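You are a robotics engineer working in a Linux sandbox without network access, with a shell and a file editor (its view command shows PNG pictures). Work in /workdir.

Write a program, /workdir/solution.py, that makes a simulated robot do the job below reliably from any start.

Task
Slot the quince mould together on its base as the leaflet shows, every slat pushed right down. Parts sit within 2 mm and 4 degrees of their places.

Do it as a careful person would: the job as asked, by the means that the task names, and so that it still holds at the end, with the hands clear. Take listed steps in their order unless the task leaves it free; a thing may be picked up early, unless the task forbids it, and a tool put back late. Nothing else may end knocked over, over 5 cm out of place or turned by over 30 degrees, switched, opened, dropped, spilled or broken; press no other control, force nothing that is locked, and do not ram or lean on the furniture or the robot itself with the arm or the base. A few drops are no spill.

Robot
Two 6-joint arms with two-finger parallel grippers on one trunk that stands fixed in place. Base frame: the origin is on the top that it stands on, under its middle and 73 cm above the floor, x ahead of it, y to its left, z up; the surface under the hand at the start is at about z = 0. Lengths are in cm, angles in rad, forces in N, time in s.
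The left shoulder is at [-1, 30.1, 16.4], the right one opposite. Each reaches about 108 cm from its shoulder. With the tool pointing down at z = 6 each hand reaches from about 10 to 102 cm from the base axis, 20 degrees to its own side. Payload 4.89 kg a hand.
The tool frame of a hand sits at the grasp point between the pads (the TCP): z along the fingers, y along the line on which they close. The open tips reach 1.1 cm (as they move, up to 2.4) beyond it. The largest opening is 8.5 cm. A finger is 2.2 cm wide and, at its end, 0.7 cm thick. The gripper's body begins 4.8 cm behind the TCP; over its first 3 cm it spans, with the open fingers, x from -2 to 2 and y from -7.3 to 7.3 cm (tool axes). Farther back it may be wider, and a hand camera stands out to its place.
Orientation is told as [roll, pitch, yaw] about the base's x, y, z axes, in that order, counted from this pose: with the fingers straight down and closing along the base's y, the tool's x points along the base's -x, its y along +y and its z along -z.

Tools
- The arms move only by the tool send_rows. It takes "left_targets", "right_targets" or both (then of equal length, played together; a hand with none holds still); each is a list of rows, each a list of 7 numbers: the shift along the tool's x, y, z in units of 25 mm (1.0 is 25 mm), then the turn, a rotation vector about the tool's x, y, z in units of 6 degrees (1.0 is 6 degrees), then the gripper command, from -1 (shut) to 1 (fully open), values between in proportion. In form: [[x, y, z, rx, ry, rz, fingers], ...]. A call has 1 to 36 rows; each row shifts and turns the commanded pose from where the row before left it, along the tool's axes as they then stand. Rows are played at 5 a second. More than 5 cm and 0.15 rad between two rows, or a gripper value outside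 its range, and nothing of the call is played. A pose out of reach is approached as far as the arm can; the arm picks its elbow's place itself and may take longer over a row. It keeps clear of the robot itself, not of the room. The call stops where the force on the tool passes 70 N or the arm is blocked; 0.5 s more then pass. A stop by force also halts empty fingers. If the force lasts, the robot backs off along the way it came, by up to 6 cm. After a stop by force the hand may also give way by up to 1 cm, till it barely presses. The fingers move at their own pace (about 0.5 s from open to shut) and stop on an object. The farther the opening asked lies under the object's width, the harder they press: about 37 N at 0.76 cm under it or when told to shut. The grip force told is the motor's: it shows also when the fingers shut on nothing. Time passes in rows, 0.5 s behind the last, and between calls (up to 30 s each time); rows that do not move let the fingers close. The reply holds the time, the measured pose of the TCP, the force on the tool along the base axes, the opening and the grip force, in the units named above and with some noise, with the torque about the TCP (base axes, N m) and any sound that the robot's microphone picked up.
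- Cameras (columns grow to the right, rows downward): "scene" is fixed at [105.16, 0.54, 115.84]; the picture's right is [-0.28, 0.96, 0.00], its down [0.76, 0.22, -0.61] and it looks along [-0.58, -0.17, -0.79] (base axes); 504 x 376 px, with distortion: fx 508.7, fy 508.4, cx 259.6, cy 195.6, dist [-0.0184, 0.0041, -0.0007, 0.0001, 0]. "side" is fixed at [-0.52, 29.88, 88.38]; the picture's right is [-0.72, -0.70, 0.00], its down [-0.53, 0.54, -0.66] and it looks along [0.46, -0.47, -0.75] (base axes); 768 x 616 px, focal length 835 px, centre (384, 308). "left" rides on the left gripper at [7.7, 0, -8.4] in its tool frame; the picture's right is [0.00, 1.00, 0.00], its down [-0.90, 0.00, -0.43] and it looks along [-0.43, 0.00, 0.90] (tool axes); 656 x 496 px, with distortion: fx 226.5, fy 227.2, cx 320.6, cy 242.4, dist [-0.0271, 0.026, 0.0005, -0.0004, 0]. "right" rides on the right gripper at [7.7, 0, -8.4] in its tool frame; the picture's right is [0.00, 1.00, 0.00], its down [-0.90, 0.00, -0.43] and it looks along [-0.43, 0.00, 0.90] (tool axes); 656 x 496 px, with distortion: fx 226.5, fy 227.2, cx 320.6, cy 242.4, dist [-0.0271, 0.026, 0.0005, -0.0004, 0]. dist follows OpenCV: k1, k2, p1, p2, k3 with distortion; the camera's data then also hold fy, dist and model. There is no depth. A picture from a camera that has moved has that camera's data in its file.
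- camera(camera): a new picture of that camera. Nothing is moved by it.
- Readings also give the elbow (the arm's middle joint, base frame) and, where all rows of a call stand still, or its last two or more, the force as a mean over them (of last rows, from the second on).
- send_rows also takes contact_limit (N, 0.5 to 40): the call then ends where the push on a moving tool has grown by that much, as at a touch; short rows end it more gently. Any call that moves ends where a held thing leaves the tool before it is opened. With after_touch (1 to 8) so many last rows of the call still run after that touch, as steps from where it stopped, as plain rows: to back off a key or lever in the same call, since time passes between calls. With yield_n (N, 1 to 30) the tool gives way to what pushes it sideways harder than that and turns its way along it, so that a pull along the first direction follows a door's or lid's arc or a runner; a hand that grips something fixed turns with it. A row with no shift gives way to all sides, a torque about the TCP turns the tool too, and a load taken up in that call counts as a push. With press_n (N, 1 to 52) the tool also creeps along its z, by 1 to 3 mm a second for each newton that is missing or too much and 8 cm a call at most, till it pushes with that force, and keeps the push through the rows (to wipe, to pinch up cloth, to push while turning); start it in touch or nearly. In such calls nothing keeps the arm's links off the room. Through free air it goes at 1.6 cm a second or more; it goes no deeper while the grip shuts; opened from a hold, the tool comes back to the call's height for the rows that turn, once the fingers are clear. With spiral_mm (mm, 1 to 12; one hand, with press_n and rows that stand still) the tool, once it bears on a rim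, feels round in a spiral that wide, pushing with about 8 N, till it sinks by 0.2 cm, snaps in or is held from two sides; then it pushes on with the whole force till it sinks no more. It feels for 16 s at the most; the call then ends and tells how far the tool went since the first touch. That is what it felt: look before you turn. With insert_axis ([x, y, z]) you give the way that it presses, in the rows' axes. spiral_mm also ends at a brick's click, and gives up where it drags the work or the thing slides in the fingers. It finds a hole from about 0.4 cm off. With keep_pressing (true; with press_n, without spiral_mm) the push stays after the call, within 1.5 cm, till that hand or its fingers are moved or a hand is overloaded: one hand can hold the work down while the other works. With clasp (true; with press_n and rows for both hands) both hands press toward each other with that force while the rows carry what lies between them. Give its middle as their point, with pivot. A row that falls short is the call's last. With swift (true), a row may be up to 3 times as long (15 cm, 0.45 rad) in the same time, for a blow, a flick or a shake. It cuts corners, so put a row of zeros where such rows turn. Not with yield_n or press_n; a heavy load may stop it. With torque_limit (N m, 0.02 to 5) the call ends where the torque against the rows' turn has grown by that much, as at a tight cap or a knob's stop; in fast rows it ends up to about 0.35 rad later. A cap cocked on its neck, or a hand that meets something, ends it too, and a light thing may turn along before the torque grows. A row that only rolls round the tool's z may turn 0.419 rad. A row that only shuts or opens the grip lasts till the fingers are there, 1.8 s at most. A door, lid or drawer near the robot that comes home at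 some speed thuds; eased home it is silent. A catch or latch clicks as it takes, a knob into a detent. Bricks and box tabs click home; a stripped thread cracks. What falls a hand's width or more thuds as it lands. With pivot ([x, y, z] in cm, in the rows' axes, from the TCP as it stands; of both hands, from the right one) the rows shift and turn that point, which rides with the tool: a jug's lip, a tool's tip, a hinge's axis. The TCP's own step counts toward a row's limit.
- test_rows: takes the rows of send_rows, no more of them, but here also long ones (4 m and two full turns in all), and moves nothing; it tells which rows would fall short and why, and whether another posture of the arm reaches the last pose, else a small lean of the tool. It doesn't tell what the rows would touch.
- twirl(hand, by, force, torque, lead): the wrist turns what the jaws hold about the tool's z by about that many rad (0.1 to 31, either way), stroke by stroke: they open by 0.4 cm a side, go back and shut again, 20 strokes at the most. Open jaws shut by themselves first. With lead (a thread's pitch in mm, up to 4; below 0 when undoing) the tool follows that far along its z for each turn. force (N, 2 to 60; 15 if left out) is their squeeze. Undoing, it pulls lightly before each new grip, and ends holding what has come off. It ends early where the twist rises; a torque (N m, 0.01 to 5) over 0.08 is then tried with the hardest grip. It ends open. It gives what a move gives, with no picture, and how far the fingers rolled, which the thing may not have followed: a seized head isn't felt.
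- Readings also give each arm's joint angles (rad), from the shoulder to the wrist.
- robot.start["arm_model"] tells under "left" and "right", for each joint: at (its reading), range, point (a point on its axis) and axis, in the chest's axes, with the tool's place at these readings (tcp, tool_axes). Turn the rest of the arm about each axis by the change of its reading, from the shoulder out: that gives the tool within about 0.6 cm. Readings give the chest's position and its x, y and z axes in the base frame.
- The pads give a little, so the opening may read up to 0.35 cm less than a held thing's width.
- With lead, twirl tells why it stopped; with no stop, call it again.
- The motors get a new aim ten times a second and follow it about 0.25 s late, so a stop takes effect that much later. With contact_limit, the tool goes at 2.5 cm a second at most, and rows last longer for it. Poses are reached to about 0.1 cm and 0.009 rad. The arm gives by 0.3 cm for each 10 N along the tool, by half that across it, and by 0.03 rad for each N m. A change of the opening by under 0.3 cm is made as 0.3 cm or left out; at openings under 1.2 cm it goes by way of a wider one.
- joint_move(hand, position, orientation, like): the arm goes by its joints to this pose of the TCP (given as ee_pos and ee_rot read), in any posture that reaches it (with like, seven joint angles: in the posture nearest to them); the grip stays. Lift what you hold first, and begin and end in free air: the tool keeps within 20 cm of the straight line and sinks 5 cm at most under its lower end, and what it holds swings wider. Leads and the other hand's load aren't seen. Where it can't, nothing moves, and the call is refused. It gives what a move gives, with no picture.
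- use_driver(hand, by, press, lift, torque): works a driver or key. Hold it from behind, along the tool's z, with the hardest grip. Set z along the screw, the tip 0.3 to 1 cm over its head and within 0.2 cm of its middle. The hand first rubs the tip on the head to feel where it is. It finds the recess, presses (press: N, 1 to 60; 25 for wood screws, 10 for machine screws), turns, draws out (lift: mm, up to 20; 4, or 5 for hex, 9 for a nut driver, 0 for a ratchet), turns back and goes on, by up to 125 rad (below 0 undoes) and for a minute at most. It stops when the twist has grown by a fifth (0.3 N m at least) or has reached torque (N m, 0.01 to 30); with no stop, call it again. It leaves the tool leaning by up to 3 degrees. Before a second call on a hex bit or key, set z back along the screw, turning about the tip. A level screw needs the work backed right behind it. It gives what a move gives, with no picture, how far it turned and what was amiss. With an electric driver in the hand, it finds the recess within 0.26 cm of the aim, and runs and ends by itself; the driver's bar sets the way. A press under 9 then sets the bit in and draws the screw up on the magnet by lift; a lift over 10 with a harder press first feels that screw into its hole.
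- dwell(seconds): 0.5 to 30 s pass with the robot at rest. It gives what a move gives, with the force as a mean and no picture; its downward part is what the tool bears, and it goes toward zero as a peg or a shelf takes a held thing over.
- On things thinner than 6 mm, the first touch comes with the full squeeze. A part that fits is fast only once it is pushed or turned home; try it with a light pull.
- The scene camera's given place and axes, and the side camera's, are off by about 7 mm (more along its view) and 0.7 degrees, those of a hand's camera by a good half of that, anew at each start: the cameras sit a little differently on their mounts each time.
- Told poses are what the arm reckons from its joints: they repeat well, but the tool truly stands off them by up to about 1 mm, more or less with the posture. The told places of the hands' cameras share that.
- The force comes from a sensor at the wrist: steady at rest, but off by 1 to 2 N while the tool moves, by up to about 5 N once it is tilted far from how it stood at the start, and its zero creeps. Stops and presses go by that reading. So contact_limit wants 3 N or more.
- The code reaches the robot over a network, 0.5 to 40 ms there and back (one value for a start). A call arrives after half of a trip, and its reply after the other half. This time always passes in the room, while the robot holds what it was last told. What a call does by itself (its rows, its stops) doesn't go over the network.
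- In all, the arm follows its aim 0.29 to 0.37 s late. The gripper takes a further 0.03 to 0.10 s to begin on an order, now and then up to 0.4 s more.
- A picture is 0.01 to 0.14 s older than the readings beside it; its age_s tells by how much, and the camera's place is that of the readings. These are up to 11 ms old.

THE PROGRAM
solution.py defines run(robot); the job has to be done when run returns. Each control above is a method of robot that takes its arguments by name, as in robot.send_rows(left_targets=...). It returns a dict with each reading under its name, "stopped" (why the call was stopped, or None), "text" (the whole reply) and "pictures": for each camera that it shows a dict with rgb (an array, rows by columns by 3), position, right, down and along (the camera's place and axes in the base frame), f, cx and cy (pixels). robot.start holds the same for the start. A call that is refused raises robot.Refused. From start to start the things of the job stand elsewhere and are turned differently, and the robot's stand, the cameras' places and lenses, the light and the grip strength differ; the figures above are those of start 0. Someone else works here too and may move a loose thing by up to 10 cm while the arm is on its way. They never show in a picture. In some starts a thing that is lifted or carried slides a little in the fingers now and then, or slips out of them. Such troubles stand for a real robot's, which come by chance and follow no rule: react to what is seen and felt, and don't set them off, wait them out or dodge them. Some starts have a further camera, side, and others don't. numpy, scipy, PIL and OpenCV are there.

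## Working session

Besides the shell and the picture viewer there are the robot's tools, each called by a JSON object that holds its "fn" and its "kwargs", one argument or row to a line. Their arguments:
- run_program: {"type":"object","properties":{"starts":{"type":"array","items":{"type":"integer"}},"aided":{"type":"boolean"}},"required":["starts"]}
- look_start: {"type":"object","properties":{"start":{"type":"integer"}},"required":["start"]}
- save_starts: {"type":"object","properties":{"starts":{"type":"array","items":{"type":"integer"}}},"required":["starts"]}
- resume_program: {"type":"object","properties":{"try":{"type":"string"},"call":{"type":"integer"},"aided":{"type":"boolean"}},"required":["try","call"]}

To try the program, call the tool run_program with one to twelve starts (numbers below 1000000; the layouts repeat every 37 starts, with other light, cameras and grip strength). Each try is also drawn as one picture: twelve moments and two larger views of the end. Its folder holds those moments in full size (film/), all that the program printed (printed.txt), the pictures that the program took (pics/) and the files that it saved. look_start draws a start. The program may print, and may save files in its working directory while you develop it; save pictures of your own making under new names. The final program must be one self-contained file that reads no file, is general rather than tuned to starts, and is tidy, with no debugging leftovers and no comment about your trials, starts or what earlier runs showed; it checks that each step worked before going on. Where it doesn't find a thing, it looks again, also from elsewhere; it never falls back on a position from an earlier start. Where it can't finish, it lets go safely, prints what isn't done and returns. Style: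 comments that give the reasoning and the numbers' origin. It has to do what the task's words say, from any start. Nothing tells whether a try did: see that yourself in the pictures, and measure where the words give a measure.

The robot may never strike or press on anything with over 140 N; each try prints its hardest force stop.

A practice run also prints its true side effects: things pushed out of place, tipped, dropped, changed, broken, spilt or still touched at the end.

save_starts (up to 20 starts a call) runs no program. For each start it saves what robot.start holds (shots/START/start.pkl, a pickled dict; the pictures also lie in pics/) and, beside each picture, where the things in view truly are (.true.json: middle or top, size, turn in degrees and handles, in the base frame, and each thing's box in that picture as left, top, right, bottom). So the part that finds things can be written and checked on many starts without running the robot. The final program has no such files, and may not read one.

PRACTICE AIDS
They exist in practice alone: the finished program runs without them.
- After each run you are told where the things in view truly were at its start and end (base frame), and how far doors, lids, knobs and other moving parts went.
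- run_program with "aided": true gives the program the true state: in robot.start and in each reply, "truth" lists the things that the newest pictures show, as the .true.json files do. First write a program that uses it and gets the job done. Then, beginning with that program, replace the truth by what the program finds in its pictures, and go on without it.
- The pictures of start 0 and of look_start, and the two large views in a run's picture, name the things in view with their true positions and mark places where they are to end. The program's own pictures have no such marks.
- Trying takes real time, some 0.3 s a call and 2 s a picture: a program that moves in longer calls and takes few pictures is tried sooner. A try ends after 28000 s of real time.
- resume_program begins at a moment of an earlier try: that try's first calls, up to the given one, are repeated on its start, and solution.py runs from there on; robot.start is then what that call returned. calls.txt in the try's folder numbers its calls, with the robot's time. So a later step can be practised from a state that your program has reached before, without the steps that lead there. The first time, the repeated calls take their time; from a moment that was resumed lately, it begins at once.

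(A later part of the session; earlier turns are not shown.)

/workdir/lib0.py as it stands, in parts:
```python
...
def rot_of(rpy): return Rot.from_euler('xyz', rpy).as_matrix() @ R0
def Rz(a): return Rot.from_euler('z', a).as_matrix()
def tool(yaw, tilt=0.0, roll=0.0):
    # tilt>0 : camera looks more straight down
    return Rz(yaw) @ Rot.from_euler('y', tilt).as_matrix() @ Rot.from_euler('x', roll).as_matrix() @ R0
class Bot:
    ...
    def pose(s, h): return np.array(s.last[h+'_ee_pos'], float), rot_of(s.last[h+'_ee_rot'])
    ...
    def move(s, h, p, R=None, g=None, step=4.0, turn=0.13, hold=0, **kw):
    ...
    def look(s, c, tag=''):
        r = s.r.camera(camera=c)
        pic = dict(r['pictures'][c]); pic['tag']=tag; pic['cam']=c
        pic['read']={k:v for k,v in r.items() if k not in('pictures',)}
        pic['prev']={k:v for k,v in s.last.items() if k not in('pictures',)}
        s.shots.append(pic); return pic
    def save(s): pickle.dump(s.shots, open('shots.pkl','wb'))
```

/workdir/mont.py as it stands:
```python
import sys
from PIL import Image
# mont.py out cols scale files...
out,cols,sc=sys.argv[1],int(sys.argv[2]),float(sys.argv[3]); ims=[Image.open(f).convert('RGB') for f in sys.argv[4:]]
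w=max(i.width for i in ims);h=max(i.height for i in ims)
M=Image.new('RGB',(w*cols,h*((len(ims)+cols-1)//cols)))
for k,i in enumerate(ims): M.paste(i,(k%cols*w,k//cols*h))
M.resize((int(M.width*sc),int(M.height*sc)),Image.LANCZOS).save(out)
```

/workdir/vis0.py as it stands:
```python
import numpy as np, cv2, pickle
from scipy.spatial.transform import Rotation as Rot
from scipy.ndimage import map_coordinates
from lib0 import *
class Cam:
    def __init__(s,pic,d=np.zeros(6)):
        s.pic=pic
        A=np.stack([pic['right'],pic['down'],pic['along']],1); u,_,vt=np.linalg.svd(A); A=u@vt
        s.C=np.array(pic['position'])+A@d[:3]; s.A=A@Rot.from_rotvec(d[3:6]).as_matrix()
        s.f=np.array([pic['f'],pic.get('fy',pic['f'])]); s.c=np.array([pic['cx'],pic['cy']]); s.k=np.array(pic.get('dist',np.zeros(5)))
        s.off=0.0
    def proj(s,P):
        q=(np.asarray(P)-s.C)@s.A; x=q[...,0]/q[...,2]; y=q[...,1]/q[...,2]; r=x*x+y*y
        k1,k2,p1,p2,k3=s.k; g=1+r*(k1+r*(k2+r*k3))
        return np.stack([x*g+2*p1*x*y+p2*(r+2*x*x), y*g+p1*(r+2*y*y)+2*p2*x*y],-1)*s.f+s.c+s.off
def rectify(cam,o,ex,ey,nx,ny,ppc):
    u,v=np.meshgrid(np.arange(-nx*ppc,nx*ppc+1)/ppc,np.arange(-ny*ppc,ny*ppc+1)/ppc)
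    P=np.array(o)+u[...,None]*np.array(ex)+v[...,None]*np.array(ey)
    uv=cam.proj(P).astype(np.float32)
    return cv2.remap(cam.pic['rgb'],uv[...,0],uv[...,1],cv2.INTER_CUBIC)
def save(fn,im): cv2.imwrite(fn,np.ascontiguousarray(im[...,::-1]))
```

View /workdir/tmp/a.png

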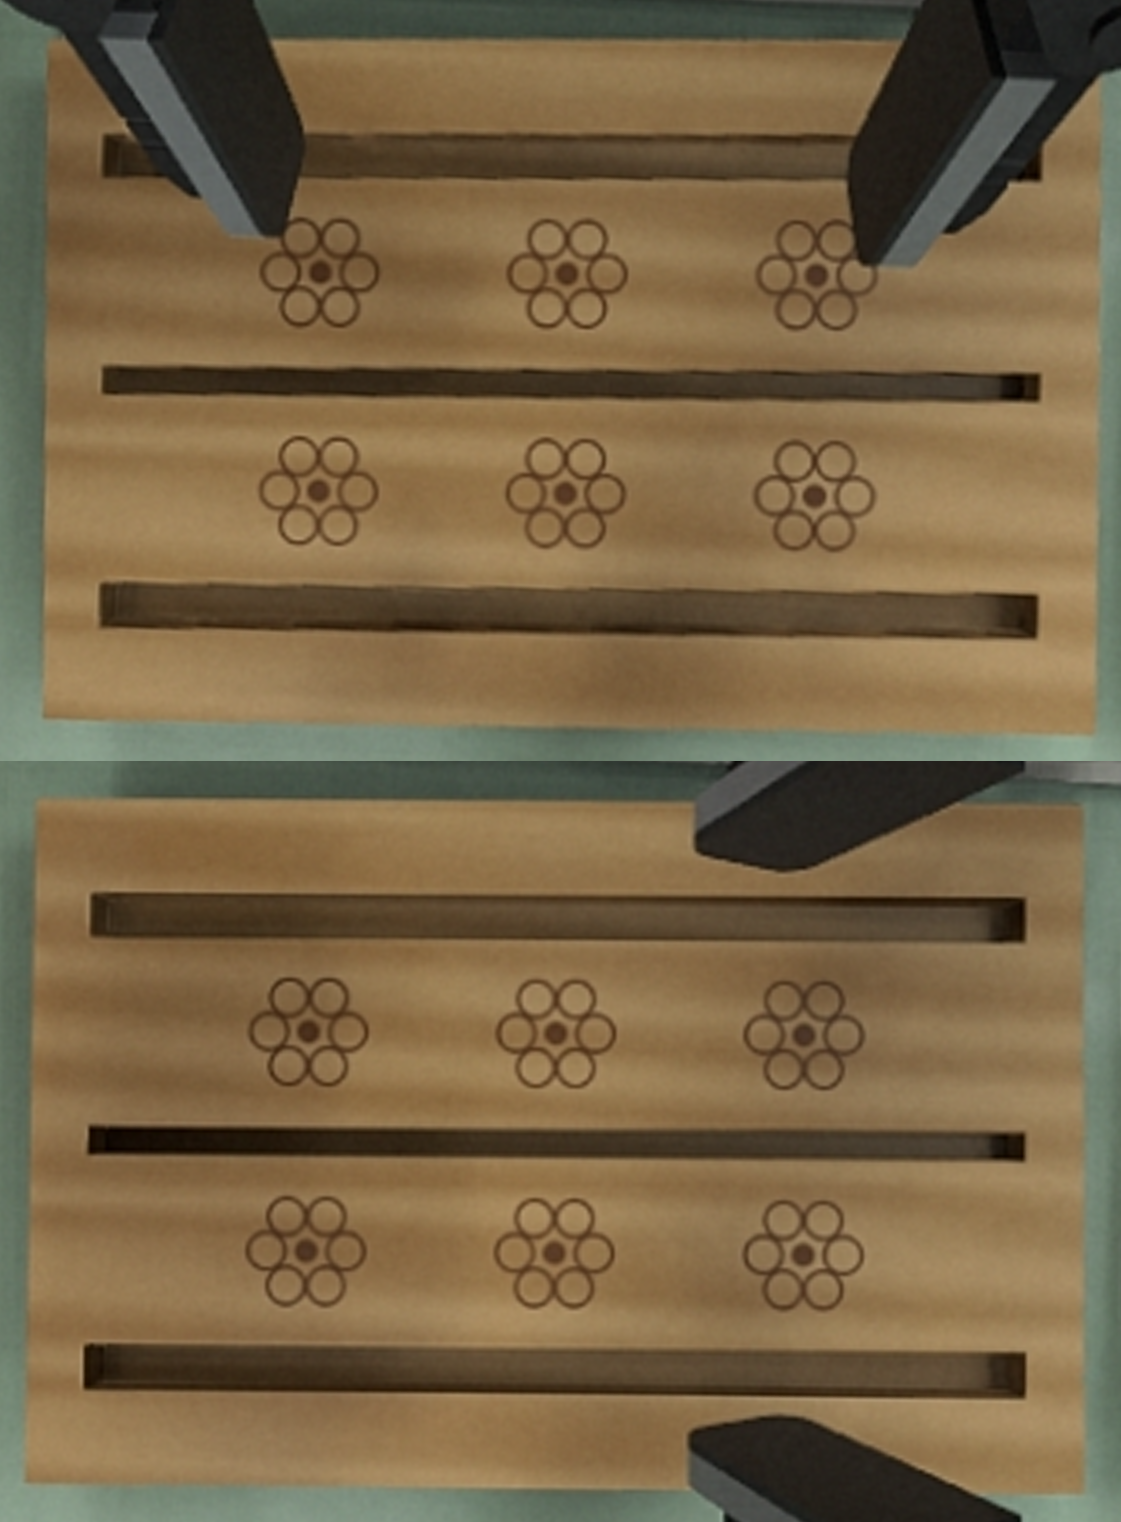

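```bash
cd /workdir; cat >> vis0.py <<'E'
from scipy.optimize import least_squares
from scipy.ndimage import gaussian_filter1d
def prep(pic):
    if 'lin' not in pic: pic['lin']=pic['rgb'].astype(np.float32)
    return pic['lin']
def profiles(cam,P,N,reach,step=0.25):
    """colour profiles across edges; N = 3D in-surface normal"""
    uv=cam.proj(P); return uv
def measure(cam,P,T,N,kind,reach):
    img=prep(cam.pic)
    uv=cam.proj(P); t=cam.proj(P+0.01*T)-uv; t/=np.linalg.norm(t,axis=1)[:,None]
    n=np.stack([-t[:,1],t[:,0]],1); n*=np.sign(np.sum(n*(cam.proj(P+0.01*N)-uv),1))[:,None]
    st=0.25; s=np.arange(-reach-2,reach+2.01,st)
    prof=0
    for a in(-1,0,1):
        xy=(uv[:,None]+s[None,:,None]*n[:,None]+a*0.8*t[:,None]).astype(np.float32)
        prof=prof+np.stack([map_coordinates(img[...,c],[xy[...,1],xy[...,0]],order=1,mode='nearest') for c in range(3)],-1)/3
    R,G,B=prof[...,0],prof[...,1],prof[...,2]; Y=(R+G+B)/3
    d=lambda a,o=1: gaussian_filter1d(a,0.6/st,axis=1,order=o)/st**o
    sc=np.where(kind[:,None]==0,-d(R-G)*2,np.where(kind[:,None]==1,-d(Y),np.where(kind[:,None]==2,d(Y,2),np.linalg.norm(d(prof),axis=2)/1.7)))
    sc[:,:8]=-1e3; sc[:,-8:]=-1e3
    k=sc.argmax(1); i=np.arange(len(k)); a,b,c=sc[i,k-1],sc[i,k],sc[i,k+1]
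    ok=(a>-999)&(c>-999)&(b>3)
    off=s[k]+st*np.where(ok,(a-c)/(2*(a-2*b+c)-1e-9),0)
    H,W=img.shape[:2]; ok&=(uv[:,0]>4)&(uv[:,0]<W-5)&(uv[:,1]>4)&(uv[:,1]<H-5)
    ok&=((R-B)/(Y+5))[:,:8].mean(1)>0.3
    return uv+off[:,None]*n,n,ok
def seg(a,b,N,kind,step=0.3,trim=0.2):
    a,b=np.array(a,float),np.array(b,float); L=np.linalg.norm(b-a); T=(b-a)/L
    s=np.linspace(trim,L-trim,max(2,int(L/step)))
    return np.hstack([a+s[:,None]*T,np.tile(np.r_[T,N,kind],(len(s),1))])
def rect(cx,cy,hx,hy,z,kind,sgn=1,ns=None):
    o=[]
    for s in(-1,1):
        o.append(seg([cx-hx,cy+s*hy,z],[cx+hx,cy+s*hy,z],[0,s*sgn,0],kind))
        o.append(seg([cx+s*hx,cy-hy,z],[cx+s*hx,cy+hy,z],[s*sgn,0,0],kind))
    return o
def base_model(g):
    L,W,gl,gs,gw,mw,fx,fy,pr,rr,ox,oy=g
    o=rect(0,0,L,W,0,0)+rect(0,gs,gl,gw,0,1,-1)+rect(0,-gs,gl,gw,0,1,-1)+rect(0,0,gl,mw,0,1,-1)
    a=np.linspace(0,2*np.pi,13)[:-1]
    for x in(-fx,0,fx):
        for y in(-fy,fy):
            for k in range(6):
                b=k*np.pi/3; aa=b+np.array([-1.5,-1,-0.5,0,0.5,1,1.5]); N=np.stack([np.cos(aa),np.sin(aa),0*aa],1)
                P=np.array([ox+x+pr*np.cos(b),oy+y+pr*np.sin(b),0])+rr*N
                o.append(np.hstack([P,np.cross([0,0,1],N),N,np.full((7,1),2)]))
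    return np.vstack(o)
G0=np.array([13,8.5,11.55,5.6,0.55,0.35,6.14,2.72,0.96,0.46,0,0])
E
cat > tmp/t2.py <<'E'
import sys; sys.path.insert(0,'.')
from vis0 import *
import vis0
np.set_printoptions(precision=4,suppress=True,linewidth=150)
S=pickle.load(open('runs/004_start0/shots.pkl','rb'))
ids=[5,6,7,8]
M0=base_model(G0)
# linearised model in shape
J=[(base_model(G0+1e-4*e)[:,:3]-M0[:,:3])/1e-4 for e in np.eye(len(G0))]; J=np.array(J)
def pts(x):
    R=Rz(x[2]); g=np.r_[0,0,x[10:20]]
    return (M0[:,:3]+np.tensordot(g,J,1))@R.T+[x[0],x[1],2.6+x[3]],M0[:,3:6]@R.T,M0[:,6:9]@R.T
x=np.r_[35.1,-8.9,np.radians(-87),0,np.zeros(6),np.zeros(10),np.zeros(24)]
def cam(x,j): return Cam(S[ids[j]],x[4:10]+x[20+6*j:26+6*j])
for it,reach in enumerate([7,5,3,2,1.5,1.5]):
    P,T,N=pts(x); obs=[measure(cam(x,j),P,T,N,M0[:,9],reach) for j in range(4)]
    def f(x):
        P=pts(x)[0]; r=[]
        for j,(q,n,ok) in enumerate(obs):
            if it<2: ok=ok&(M0[:,9]<2)
            r.append(np.sum((cam(x,j).proj(P[ok])-q[ok])*n[ok],1))
        return np.r_[np.concatenate(r),x[3]/0.02,x[4:7]/1,x[7:10]/0.02,x[10:20]/(0.001 if it<2 else 1),(x[20:].reshape(-1,6)/[.03,.03,.03,.002,.002,.002]).ravel()*0.3]
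    r=least_squares(f,x,loss='cauchy',f_scale=reach/5,x_scale='jac'); x=r.x
    print(x[:2],np.degrees(x[2]),x[3],x[4:10],np.median(abs(r.fun)),[o[2].sum() for o in obs])
print(G0[2:]+x[10:20]); print(x[20:].reshape(-1,6))
E
python3 tmp/t2.py
```

```text
[35.1721 -8.8876] -87.32691739354553 0.0005268545240694318 [-0.0964  0.2018  0.2379  0.0036  0.0128 -0.002 ] 0.11192241040138048 [np.int64(924), np.int64(940), np.int64(979), np.int64(980)]
[35.176 -8.886] -87.29907247248296 0.0005518452691465225 [-0.0961  0.2097  0.2383  0.0039  0.013  -0.0026] 0.10932977892984186 [np.int64(929), np.int64(939), np.int64(975), np.int64(990)]
[35.1535 -8.8704] -87.28197540174662 0.0007869830692250986 [-0.1147  0.1885  0.2318  0.0038  0.0135 -0.0028] 0.09840994966502274 [np.int64(931), np.int64(936), np.int64(973), np.int64(986)]
[35.153  -8.8714] -87.27999863479742 0.0006730511914043957 [-0.1156  0.1885  0.2325  0.0039  0.0136 -0.0028] 0.09658117839481438 [np.int64(929), np.int64(936), np.int64(971), np.int64(986)]
[35.1509 -8.8733] -87.27630122374221 0.0005644730014332359 [-0.1178  0.1862  0.2327  0.0039  0.0135 -0.0029] 0.09598894953289325 [np.int64(929), np.int64(936), np.int64(971), np.int64(984)]
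[35.1509 -8.8733] -87.27630527750442 0.0005645878030801743 [-0.1178  0.1862  0.2327  0.0039  0.0135 -0.0029] 0.0958095398748663 [np.int64(929), np.int64(936), np.int64(971), np.int64(984)]
[11.5788  5.6016  0.5647  0.3569  6.1253  2.7097  0.9807  0.445   0.0084  0.0086]
[[-0.014   0.0162  0.0123 -0.0001  0.0024 -0.0001]
 [ 0.011  -0.0153 -0.0055 -0.0021  0.0016  0.0006]
 [ 0.0009  0.0334  0.0057  0.0018 -0.0018  0.0001]
 [-0.0001 -0.0204 -0.0105  0.0004 -0.0008 -0.0012]]
```

```bash
cd /workdir; cat lib0.py > solution.py; cat >> solution.py <<'E'
def cam_at(b,h,target,dist,yaw,tilt,tag,g=None):
    R=tool(yaw,tilt); al=R@np.array([-0.43,0,0.9]); al/=np.linalg.norm(al)
    c=np.array(target)-dist*al; p=c-R@np.array([7.7,0,-8.4])
    b.move(h,p,R,g,hold=1); return b.look(h,tag)
def run(robot):
    b=Bot(robot)
    b.move('left',[35,0,32],tool(0))
    b.move('left',[35,-9,12],tool(-1.52),g=-0.8,hold=2); b.look('left','s0')
    def step(d,tag,n=1):
        b.last=robot.send_rows(left_targets=[[d[0]/2.5,d[1]/2.5,d[2]/2.5,d[3]/.10472,d[4]/.10472,d[5]/.10472,-0.8]]+[[0,0,0,0,0,0,-0.8]]*n)
        b.look('left',tag+str(d))
    for i in range(2): step([0]*6,'z')
    for i in range(5): step([0,0.03,0,0,0,0],'y')
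    for i in range(5): step([0,-0.03,0,0,0,0],'y')
    for i in range(5): step([0,0,0,0,0,0.003],'r')
    for i in range(5): step([0,0,0,0,0,-0.003],'r')
    for i in range(3): step([0.05,0,0,0,0,0],'x')
    for i in range(3): step([0,0,0.5,0,0,0],'z')
    for i in range(3): step([0,0,-0.5,0,0,0],'z')
    # show parts
    b.move('left',[32.6,11.6,14],tool(0),g=-0.3); b.look('left','pre')
    b.move('left',[32.6,11.6,5.5],tool(0),step=2,contact_limit=8); b.look('left','down')
    b.move('left',[32.6,11.6,5.5],tool(0),g=-1,hold=3); b.look('left','grip')
    b.move('left',[32.6,11.6,8],tool(0),step=0.5);b.move('left',[32.6,0,22],tool(0),hold=2); b.look('left','held')
    b.move('right',[32.6,-25,25],tool(1.57))
    for dx,d in[(0,17),(-7,12),(7,12)]:
        cam_at(b,'right',[32.6+dx,0,19.9],d,1.57,-0.75,'rail')
    b.move('right',[32.6,-30,25],tool(1.57))
    b.move('left',[32.6,11.6,12],tool(0)); b.move('left',[32.6,11.6,5.5],tool(0),step=1,contact_limit=8); b.move('left',b.pose('left')[0],g=-0.3,hold=2); b.move('left',[32.6,11.6,25],tool(-1.57))
    b.move('right',[34.4,-29.6,14],tool(0),g=-0.3); b.look('right','pre')
    b.move('right',[34.4,-29.6,5.5],tool(0),step=2,contact_limit=8); b.look('right','down')
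    b.move('right',[34.4,-29.6,5.5],tool(0),g=-1,hold=3); b.look('right','grip')
    b.move('right',[34.4,-29.6,8],tool(0),step=0.5);b.move('right',[32.6,-20,22],tool(0),hold=2); b.look('right','held')
    for dx,d in[(0,15),(-4,12)]:
        cam_at(b,'left',[32.6+dx,-20,19.5],d,-1.57,-0.75,'slat',g=1)
    b.save()
E
```

```text
(no output)
```

{"fn": "run_program", "kwargs": {
  "starts": [0],
  "aided": true
}}

```text
start 0: the program ran to its end; ended at 88 s after 99 calls; force stops 3, the hardest at 111 N; side effects: quince slat is still touched; picture: runs/005_start0/film.png
truly, at the start (base frame, cm): mould base middle [35.1, -8.9, 1.3], turned -87.0 degrees; side rail middle [32.6, 21.2, 3.4], turned 0.0 degrees; middle rail middle [32.6, 16.4, 3.4], turned 0.0 degrees; side rail middle [32.6, 11.6, 3.4], turned 0.0 degrees; end slat middle [34.3, -29.6, 3.1], turned 0.0 degrees; thin slat middle [34.4, -34.4, 3.1], turned 0.0 degrees; thin slat middle [34.4, -39.2, 3.1], turned 0.0 degrees; end slat middle [34.4, -44.0, 3.1], turned 0.0 degrees; mould leaflet middle [55.5, -10.0, 13.3], turned -90.0 degrees; rail holder middle [32.6, 16.4, 0.9], turned -90.0 degrees; slat holder middle [34.4, -36.8, 0.9], turned -90.0 degrees
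truly, at the end (base frame, cm): mould base middle [35.1, -8.9, 1.3], turned -87.0 degrees; side rail middle [32.6, 21.2, 3.4], turned 0.0 degrees; middle rail middle [32.6, 16.4, 3.4], turned 0.0 degrees; side rail middle [32.5, 11.6, 3.4], turned 0.0 degrees; end slat middle [31.8, -20.8, 18.7], turned 3.0 degrees; thin slat middle [34.4, -34.4, 3.1], turned 0.0 degrees; thin slat middle [34.4, -39.2, 3.1], turned 0.0 degrees; end slat middle [34.4, -44.0, 3.1], turned 0.0 degrees; slat holder middle [34.4, -36.8, 0.9], turned -90.0 degrees; mould leaflet middle [55.5, -10.0, 13.3], turned -90.0 degrees; rail holder middle [32.6, 16.4, 0.9], turned -90.0 degrees
ne []
left to [32.6  0.  22. ] err [0.07 0.1  0.06] [-0.005  0.007  0.002] F [0.1, 0.3, -0.4] w 0.99 t 51.0 None []
right to [ 32.6 -25.   25. ] err [-0.07  0.01 -0.01] [-0.004 -0.005  0.003] F [-0.5, -0.8, 0.7] w 8.51 t 54.3 None []
right to [32.6  -4.46 25.23] err [0.07 0.02 0.11] [ 0.001  0.001 -0.001] F [-0.2, -1.0, 1.4] w 8.51 t 56.4 None []
right to [25.6   0.19 23.4 ] err [ 2.61 -2.02  0.95] [ 0.026  0.029 -0.027] F [3.6, -4.6, 2.6] w 8.56 t 57.8 stopped in row 4 (left hand): the force on the tool passed its limit at 83 N (the readings are from after the stop) (hand on the other arm); the commanded pose is now the measured one []
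right to [39.6   0.19 23.4 ] err [-4.04 -0.54  0.87] [ 0.009 -0.036 -0.016] F [-2.2, -1.5, 2.6] w 8.51 t 59.1 stopped in row 4 (left hand): the force on the tool passed its limit at 111 N (the readings are from after the stop) (hand on the other arm); the commanded pose is now the measured one []
right to [ 32.6 -30.   25. ] err [ 0.16 -0.09  0.07] [0.007 0.007 0.003] F [-0.3, 0.4, 0.2] w 8.51 t 61.4 None []
left to [32.6 11.6 12. ] err [0.1  0.   0.07] [ 0.004 -0.    -0.002] F [-0.3, 0.3, -0.8] w 0.99 t 62.8 None []
left to [32.6 11.6  5.5] err [ 0.05 -0.01  0.09] [-0.004 -0.004 -0.002] F [0.4, -0.1, 1.2] w 0.99 t 66.2 None []
left to [32.65 11.59  5.59] err [-0.01  0.01  0.  ] [ 0.002 -0.001  0.   ] F [-0.2, 0.3, -0.4] w 3.04 t 68.0 None []
left to [32.6 11.6 25. ] err [-0.02  0.09 -0.2 ] [0.002 0.002 0.001] F [0.1, 0.3, 0.2] w 3.04 t 71.3 None []
right to [ 34.4 -29.6  14. ] err [-0.02 -0.08 -0.02] [-0.003  0.003  0.   ] F [-0.1, 0.0, -0.2] w 2.97 t 74.5 None []
right to [ 34.4 -29.6   5.5] err [ 0.05  0.06 -0.02] [-0.002 -0.003 -0.   ] F [-0.5, 0.5, 0.8] w 2.97 t 78.7 None []
right to [ 34.4 -29.6   5.5] err [ 0.05 -0.05  0.04] [-0.002 -0.003 -0.   ] F [-0.6, 0.8, 1.3] w 0.99 t 80.1 None []
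right to [ 34.4 -29.6   8. ] err [-0.02 -0.07 -0.02] [ 0.003  0.005 -0.   ] F [-0.5, 0.1, -0.6] w 0.99 t 81.8 None []
right to [ 32.6 -20.   22. ] err [-0.08  0.05 -0.02] [0.    0.002 0.   ] F [0.0, -0.4, 0.2] w 0.99 t 83.9 None []
left to [ 32.6 -17.4  24.1] err [0.09 0.53 0.35] [-0.025 -0.    -0.001] F [-0.2, 22.6, 4.9] w 8.51 t 86.4 None []
left to [ 28.6  -20.19  23.  ] err [2.89 2.37 1.09] [-0.051  0.001  0.003] F [0.9, 1.6, 0.4] w 8.51 t 87.5 stopped in row 3 (right hand): the force on the tool passed its limit at 95 N (the readings are from after the stop) (hand on the other arm); the commanded pose is now the measured one []
```

```bash
cd /workdir; grep -n "left to" runs/005_start0/printed.txt | head -8; cat > tmp/t3.py <<'E'
import sys; sys.path.insert(0,'.')
from vis0 import *
np.set_printoptions(precision=3,suppress=True,linewidth=200,sign=' ',floatmode='fixed')
S=pickle.load(open('runs/005_start0/shots.pkl','rb'))
G=np.array([13,8.5,11.578,5.6,0.564,0.357,6.125,2.71,0.98,0.445,0,0]); M=base_model(G)
R=Rz(np.radians(-87.276)); P=M[:,:3]@R.T+[35.151,-8.873,2.6]; T=M[:,3:6]@R.T; N=M[:,6:9]@R.T
d0=np.array([-0.1178,0.1862,0.2327,0.0039,0.0135,-0.0029]); d=d0.copy()
ref=None
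print('seen: cam pos(mm) rot(mrad) | told cam | told ee')
for i,p in enumerate(S[:32]):
    for reach in[4,2,1.5]:
        q,n,ok=measure(Cam(p,d),P,T,N,M[:,9],reach)
        d=least_squares(lambda d:np.sum((Cam(p,d).proj(P[ok])-q[ok])*n[ok],1),d,loss='cauchy',f_scale=reach/5,x_scale='jac').x
    c=Cam(p,d); t=Cam(p,d0); e=np.array(p['prev']['left_ee_pos']); E=rot_of(p['prev']['left_ee_rot'])
    if ref is None: ref=c,t,e,E; off=c.A.T@(e-c.C); offt=t.A.T@(e-t.C)
    rv=lambda a,b:Rot.from_matrix(a@b.T).as_rotvec()*1e3
    fm=lambda a:' '.join('%5.2f'%v for v in a); fr=lambda a:' '.join('%5.1f'%v for v in a)
    print(p['tag'][:26].ljust(26),fm(10*(c.C+c.A@off-ref[2])),fr(rv(c.A,ref[0].A)),'|',fm(10*(t.C+t.A@offt-ref[2])),fr(rv(t.A,ref[1].A)),'|',fm(10*(e-ref[2])),fr(rv(E,ref[3])))
for i,p in enumerate(S[32:]): print(i+32,p['cam'],p['tag'],p['read']['taken'])
E
python3 tmp/t3.py; ls runs/005_start0/pics | tail -32 | grep png
```

```text
1:left to [35  0 32] err [-0.07  0.02  0.01] [ 0.    -0.003  0.   ] F [0.1, 0.3, 0.5] w 8.51 t 1.5 None []
2:left to [35 -9 12] err [-0.04 -0.02 -0.07] [0.004 0.002 0.002] F [0.0, 0.5, 0.6] w 0.79 t 5.0 None []
3:left to [32.6 11.6 14. ] err [ 0.01  0.04 -0.09] [-0.009  0.    -0.005] F [0.3, 0.5, 0.1] w 2.99 t 41.8 None []
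4:left to [32.6 11.6  5.5] err [0.12 0.02 0.09] [ 0.005 -0.003  0.002] F [-0.1, 0.4, 0.4] w 2.99 t 45.8 None []
5:left to [32.6 11.6  5.5] err [ 0.01 -0.01  0.1 ] [ 0.003 -0.005  0.002] F [1.3, 0.9, 2.7] w 0.99 t 47.3 None []
6:left to [32.6 11.6  8. ] err [-0.09  0.04 -0.14] [0.004 0.003 0.002] F [0.5, 0.6, -0.6] w 0.99 t 49.0 None []
7:left to [32.6  0.  22. ] err [0.07 0.1  0.06] [-0.005  0.007  0.002] F [0.1, 0.3, -0.4] w 0.99 t 51.0 None []
13:left to [32.6 11.6 12. ] err [0.1  0.   0.07] [ 0.004 -0.    -0.002] F [-0.3, 0.3, -0.8] w 0.99 t 62.8 None []
seen: cam pos(mm) rot(mrad) | told cam | told ee
s0                          0.00 -0.00 -0.00   0.0   0.0   0.0 |  0.00 -0.00 -0.00   0.0   0.0   0.0 |  0.00  0.00  0.00   0.0   0.0   0.0
z[0, 0, 0, 0, 0, 0]         0.04  0.04  0.04  -0.2   0.1   0.6 |  0.04  0.09  0.11  -0.1   0.0   0.6 |  0.00  0.00  0.00   0.0   0.0   0.0
z[0, 0, 0, 0, 0, 0]         0.04  0.05  0.05  -0.4   0.0   0.6 |  0.04 -0.01  0.11  -0.1   0.0   0.6 |  0.00  0.00  0.00   0.0   0.0   0.0
y[0, 0.03, 0, 0, 0, 0]      0.04  0.05  0.05  -0.3   0.1   0.6 |  0.04  0.09  0.11  -0.1   0.0   0.6 |  0.00  0.00  0.00   0.0   0.0   0.0
y[0, 0.03, 0, 0, 0, 0]      0.94 -0.52 -0.04  -0.2  -0.1   0.5 |  0.58 -0.31 -0.19  -0.1  -0.1   0.9 |  1.00 -0.40  0.00   0.0   0.0   0.0
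y[0, 0.03, 0, 0, 0, 0]      0.92 -0.54  0.01  -0.2  -0.1   0.5 |  0.59 -0.32 -0.08  -0.2  -0.2   1.0 |  1.00 -0.50  0.10   0.0   0.0   0.0
y[0, 0.03, 0, 0, 0, 0]      1.65 -0.26 -0.06  -0.3  -0.3   0.5 |  1.35 -0.27 -0.22   0.3  -0.0   0.6 |  2.00 -0.10 -0.10  -0.1   1.0   0.0
y[0, 0.03, 0, 0, 0, 0]      1.58 -0.27 -0.02  -0.5  -0.3   0.4 |  1.36 -0.27 -0.22   0.3  -0.2   0.6 |  1.90 -0.10  0.00   0.0   0.0   0.0
y[0, -0.03, 0, 0, 0, 0]     1.58 -0.28 -0.03  -0.4  -0.2   0.4 |  1.27 -0.27 -0.22   0.3  -0.2   0.6 |  1.90 -0.10  0.00   0.0   0.0   0.0
y[0, -0.03, 0, 0, 0, 0]     1.58 -0.30 -0.03  -0.3  -0.1   0.4 |  1.26 -0.27 -0.22   0.3  -0.1   0.6 |  1.90 -0.10  0.00   0.0   0.0   0.0
y[0, -0.03, 0, 0, 0, 0]     0.56 -0.60 -0.04  -0.2  -0.4   0.4 |  0.19 -0.42 -0.08  -0.2  -0.2   0.9 |  0.80 -0.30 -0.20   0.0   0.0   0.0
y[0, -0.03, 0, 0, 0, 0]     0.59 -0.55 -0.06  -0.4  -0.3   0.4 |  0.28 -0.41 -0.08  -0.2  -0.1   0.9 |  0.80 -0.30 -0.20   0.0   0.0   0.0
y[0, -0.03, 0, 0, 0, 0]     0.58 -0.59 -0.07  -0.2  -0.3   0.4 |  0.28 -0.41 -0.08  -0.2  -0.1   0.9 |  0.80 -0.30 -0.20   0.0   0.0   0.0
r[0, 0, 0, 0, 0, 0.003]     0.57 -0.57 -0.07  -0.2  -0.4   0.4 |  0.28 -0.41 -0.08  -0.2  -0.1   0.9 |  0.80 -0.30 -0.20   0.0   0.0   0.0
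r[0, 0, 0, 0, 0, 0.003]     0.73 -0.59 -0.08  -0.2   1.1  -8.1 |  0.28 -0.41  0.09   0.2  -0.1  -8.1 |  0.80 -0.30 -0.20  -1.0  -0.0 -10.0
r[0, 0, 0, 0, 0, 0.003]     0.71 -0.57 -0.07  -0.2   0.8  -8.1 |  0.29 -0.41  0.09   0.2  -0.1  -8.1 |  0.80 -0.30 -0.20  -1.0  -0.0 -10.0
r[0, 0, 0, 0, 0, 0.003]     0.46 -0.58 -0.11  -0.2  -0.9 -16.7 |  0.20 -0.23 -0.21   0.2   0.1 -16.9 |  0.80 -0.30 -0.20  -1.0  -0.0 -18.0
r[0, 0, 0, 0, 0, 0.003]     0.55 -0.55 -0.09  -0.4  -0.2 -16.8 |  0.19 -0.23 -0.21   0.1   0.1 -17.0 |  0.80 -0.30 -0.20  -1.0  -0.0 -18.0
r[0, 0, 0, 0, 0, -0.003]    0.53 -0.56 -0.09  -0.3  -0.4 -16.8 |  0.19 -0.23 -0.21   0.1   0.1 -17.0 |  0.80 -0.30 -0.20  -1.0  -0.0 -18.0
r[0, 0, 0, 0, 0, -0.003]    0.66 -0.56 -0.12  -0.5   1.0  -8.2 |  0.28 -0.54  0.02  -0.2   0.1  -8.0 |  0.70 -0.30 -0.30  -1.0   1.0  -9.0
r[0, 0, 0, 0, 0, -0.003]    0.66 -0.57 -0.12  -0.4   1.0  -8.1 |  0.28 -0.44  0.02  -0.2   0.1  -8.0 |  0.70 -0.30 -0.30  -1.0   1.0  -9.0
r[0, 0, 0, 0, 0, -0.003]    0.65 -0.61 -0.14  -0.0   0.9  -8.1 |  0.28 -0.44  0.02  -0.2   0.1  -7.9 |  0.70 -0.30 -0.30  -1.0   1.0  -9.0
r[0, 0, 0, 0, 0, -0.003]    0.50 -0.58 -0.16  -0.5  -0.2   0.4 |  0.16 -0.51 -0.19  -0.1  -0.1   0.7 |  0.70 -0.30 -0.30  -0.1   2.0   0.0
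x[0.05, 0, 0, 0, 0, 0]      0.28  0.39 -0.15  -0.5   0.1   0.6 | -0.06  0.51 -0.21   0.1   0.0   0.6 |  0.50  0.40 -0.20   0.0   0.0   0.0
x[0.05, 0, 0, 0, 0, 0]      0.22  0.33 -0.20  -0.0  -0.2   0.6 | -0.07  0.51 -0.31   0.1   0.1   0.5 |  0.40  0.40 -0.20  -0.1   2.0   0.0
x[0.05, 0, 0, 0, 0, 0]      0.01  1.35 -0.17  -0.5   0.1   0.5 | -0.46  1.30 -0.20  -0.1   0.1   0.5 |  0.10  1.70  0.00   0.0   0.0   0.0
z[0, 0, 0.5, 0, 0, 0]       0.20  1.16 -5.03  -0.5   0.9   0.5 | -0.16  1.20 -5.30   0.0   0.0   0.6 |  0.30  1.40 -4.90   0.0   0.0   0.0
z[0, 0, 0.5, 0, 0, 0]       0.10  1.20 -10.35  -0.6   0.4   0.6 | -0.17  1.20 -10.40   0.0   0.2   0.7 |  0.50  1.30 -10.40  -0.1   2.0   0.0
z[0, 0, 0.5, 0, 0, 0]       0.07  1.11 -15.39  -0.5   0.0   0.5 | -0.33  1.12 -15.32   0.3   0.0   1.0 |  0.40  1.50 -15.40  -0.1   2.0   0.0
z[0, 0, -0.5, 0, 0, 0]      0.09  1.12 -10.28  -0.6   0.5   0.5 | -0.26  1.10 -10.20  -0.0  -0.0   0.5 |  0.20  1.50 -10.30  -0.1   2.0   0.0
z[0, 0, -0.5, 0, 0, 0]      0.08  1.06 -5.20  -0.7   0.1   0.6 | -0.32  1.30 -5.30  -0.0  -0.3   0.7 |  0.30  1.30 -5.00   0.0   0.0   0.0
z[0, 0, -0.5, 0, 0, 0]     -0.07  1.15 -0.20  -0.5  -0.2   0.6 | -0.44  1.08 -0.28  -0.2  -0.1   0.7 |  0.10  1.40 -0.20  -0.1   2.0   0.0
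32 left pre 
33 left down 
34 left grip 
35 left held 
36 right rail 
37 right rail 
38 right rail 
39 right pre 
40 right down 
41 right grip 
42 right held 
43 left slat 
44 left slat 
067_left.png
069_left.png
072_left.png
074_left.png
077_left.png
079_left.png
083_left.png
087_right.png
089_right.png
091_right.png
101_right.png
103_right.png
106_right.png
109_right.png
112_left.png
114_left.png
```

```bash
cd /workdir; P=runs/005_start0/pics; python3 mont.py tmp/a.png 2 1 $P/069_left.png $P/072_left.png $P/077_left.png $P/109_right.png; python3 -c "
from PIL import Image
a=Image.open('$P/087_right.png').crop((100,90,560,330));b=Image.open('$P/112_left.png').crop((100,90,560,330))
M=Image.new('RGB',(460,480));M.paste(a,(0,0));M.paste(b,(0,240));M.resize((1380,1440),Image.BICUBIC).save('tmp/b.png')" || python3 -c "print('x')"; ls $P | grep png | tail -16 | tr '\n' ' '
```

```text
067_left.png 069_left.png 072_left.png 074_left.png 077_left.png 079_left.png 083_left.png 087_right.png 089_right.png 091_right.png 101_right.png 103_right.png 106_right.png 109_right.png 112_left.png 114_left.png 
```

```bash
cd /workdir; P=runs/005_start0/pics; python3 mont.py tmp/a.png 2 1 $P/074_left.png $P/079_left.png $P/083_left.png $P/109_right.png
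```

```text
(no output)
```

View /workdir/tmp/a.png

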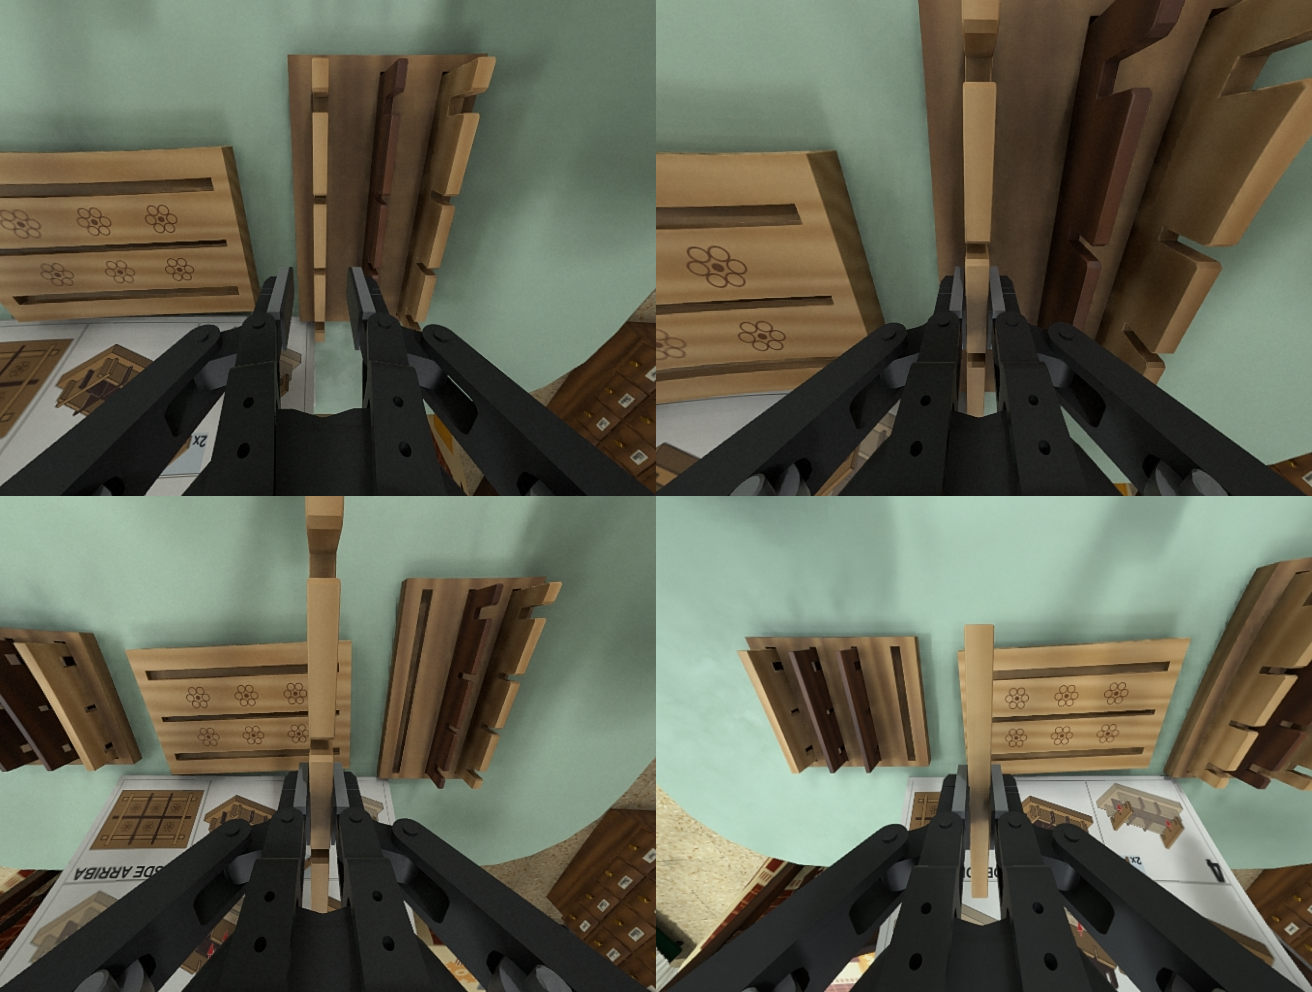

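View /workdir/tmp/b.png

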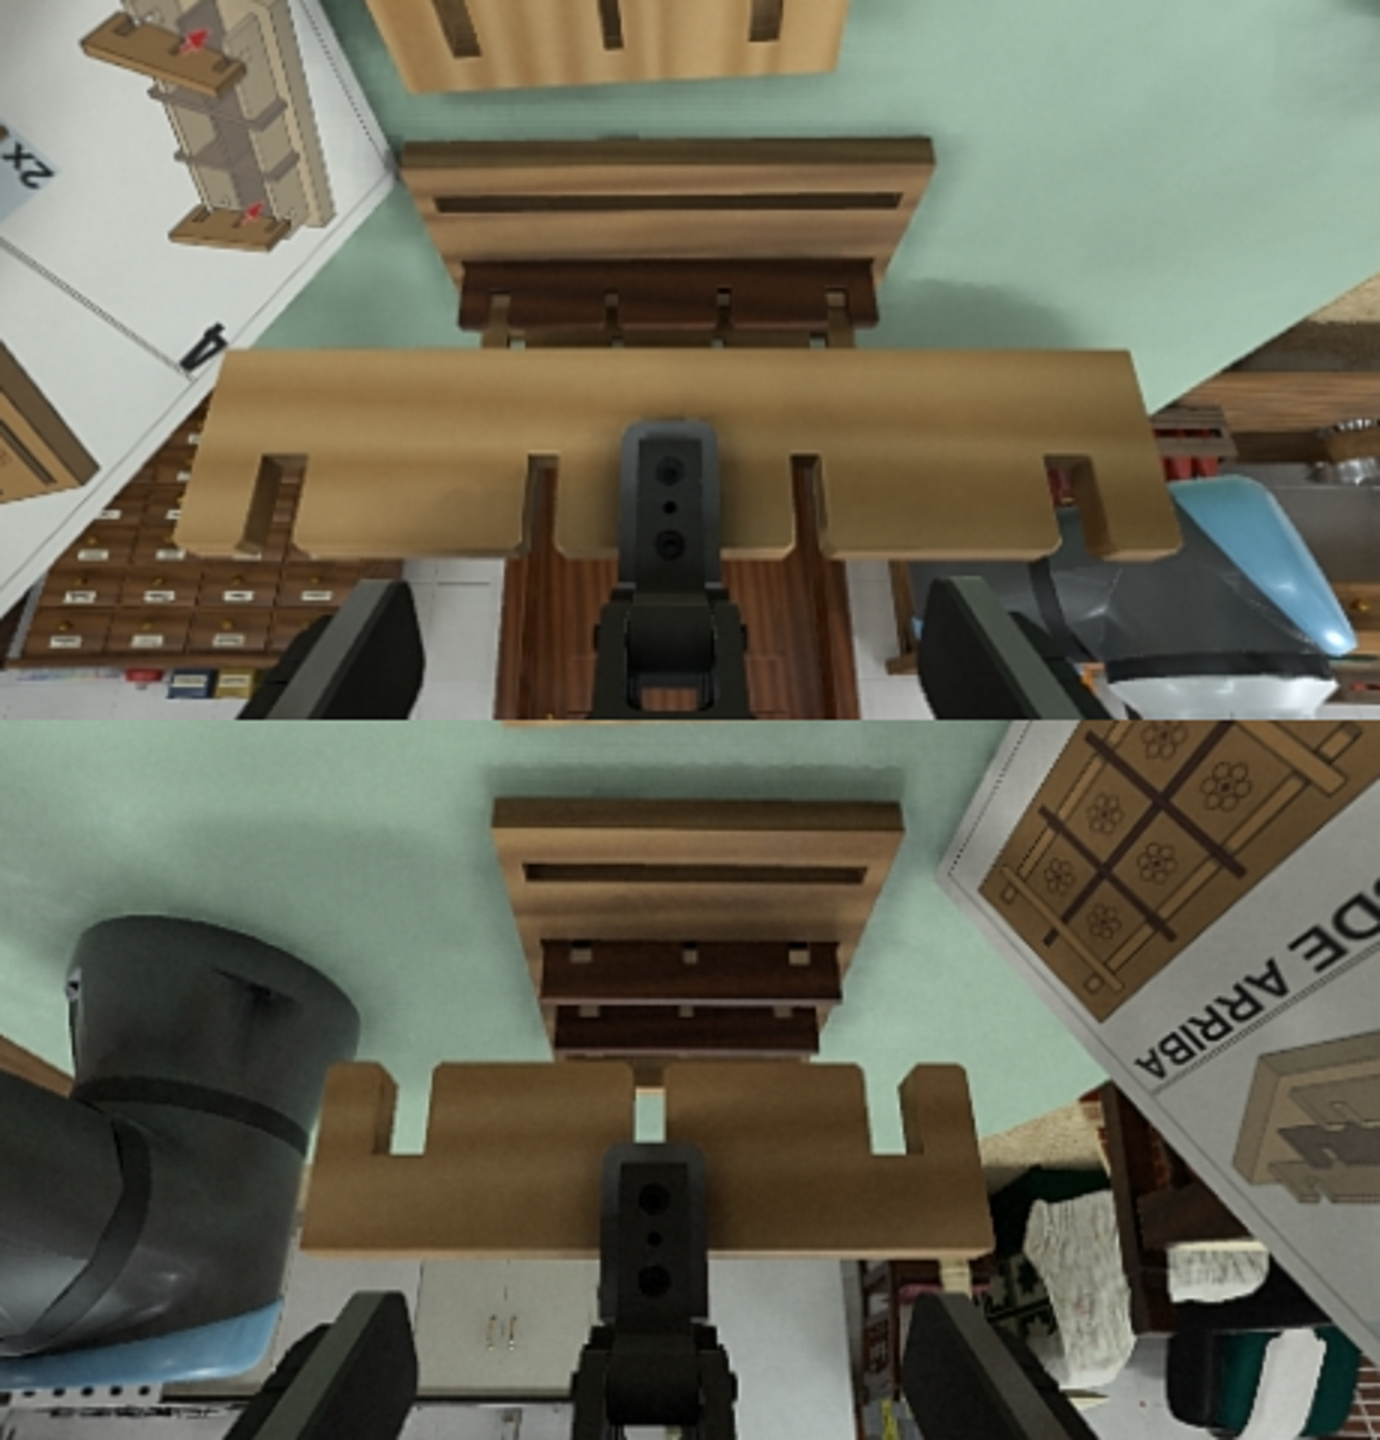

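```bash
cd /workdir; cat > tmp/t4.py <<'E'
import sys; sys.path.insert(0,'.')
from vis0 import *
np.set_printoptions(precision=3,suppress=True,linewidth=200)
S=pickle.load(open('runs/005_start0/shots.pkl','rb'))
out=[]
for i,o,L,H,sg in[(36,[32.6,-0.5,19.9],11.5,2.6,1),(43,[32.6,-19.5,19.55],7.5,2.25,-1)]:
    M=np.vstack([seg([-L,0,-H],[L,0,-H],[0,0,-1],3),seg([-L,0,H],[L,0,H],[0,0,1],3),seg([-L,0,-H],[-L,0,H],[-1,0,0],3,0.2,0.4),seg([L,0,-H],[L,0,H],[1,0,0],3,0.2,0.4)])
    c=Cam(S[i]); x=np.zeros(6)
    def pts(x): R=Rot.from_rotvec(x[3:]).as_matrix(); return M[:,:3]@R.T+o+x[:3],M[:,3:6]@R.T,M[:,6:9]@R.T
    for reach in[10,7,5,3,2,1.5,1.5]:
        P,T,N=pts(x); q,n,ok=measure(c,P,T,N,M[:,9],reach)
        x=least_squares(lambda x:np.r_[np.sum((c.proj(pts(x)[0][ok])-q[ok])*n[ok],1),x[3]*100],x,loss='cauchy',f_scale=reach/5,x_scale='jac').x
    print(x); R=Rot.from_rotvec(x[3:]).as_matrix()
    im=rectify(c,o+x[:3],R[:,0],-R[:,2],12,3,60).copy()
    for k in range(-12,13): cv2.line(im,(720+60*k,0),(720+60*k,12),(255,0,0)); 
    for k in range(-3,4): cv2.line(im,(0,180+60*k),(12,180+60*k),(255,0,0)); 
    out.append(im)
    g=im.astype(float).mean(2)
    row=g[int(180-sg*1.3*60)-15:int(180-sg*1.3*60)+15].mean(0); d=abs(gaussian_filter1d(row,2,order=1))
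    from scipy.signal import find_peaks
    print((find_peaks(d,height=0.8)[0]-720)/60)
    for xx in ([-9.4,9.4,3.05] if sg>0 else [-5.6,5.6]):
        col=g[:,int(720+xx*60)-5:int(720+xx*60)+5].mean(1); print(xx,(180-find_peaks(abs(gaussian_filter1d(col,2,order=1)),height=0.8)[0])/60)
save('tmp/a.png',np.vstack(out))
E
python3 tmp/t4.py
```

```text
[-0.292 -0.533  0.351 -0.085  0.005 -0.   ]
[-11.667 -11.5    -9.883  -9.2    -8.917  -8.75   -3.567  -3.433  -3.3    -3.2    -3.017  -2.883  -2.717  -2.583  -1.383  -1.117  -1.     -0.6     0.017   0.267   0.917   1.45    1.65    2.8
   3.017   3.3     3.517   8.767   8.917   9.3     9.883  11.517  11.783]
-9.4 [ 2.767  2.35   0.4    0.133 -0.017 -2.6  ]
9.4 [2.95  2.65  2.5   2.367 2.083 0.383 0.267 0.133]
3.05 [ 2.783  0.467  0.283  0.133  0.017 -2.6   -2.817]
[-0.314  0.093 -0.15  -0.009  0.003 -0.011]
[-7.483 -7.333 -6.1   -5.967 -5.683 -5.05  -4.933 -4.8   -0.367 -0.233 -0.117  0.433  0.583  4.933  5.083  5.25   5.717  5.85   5.983  6.267  7.383  7.517  7.65  10.067 10.567 10.933 11.283 11.733
 11.95 ]
-5.6 [ 2.25   0.2    0.067 -0.267 -0.417 -0.533 -0.717 -0.983 -1.117 -1.533]
5.6 [ 2.967  2.85   2.733  2.567  2.45   2.25   0.183  0.067 -0.1  ]
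```

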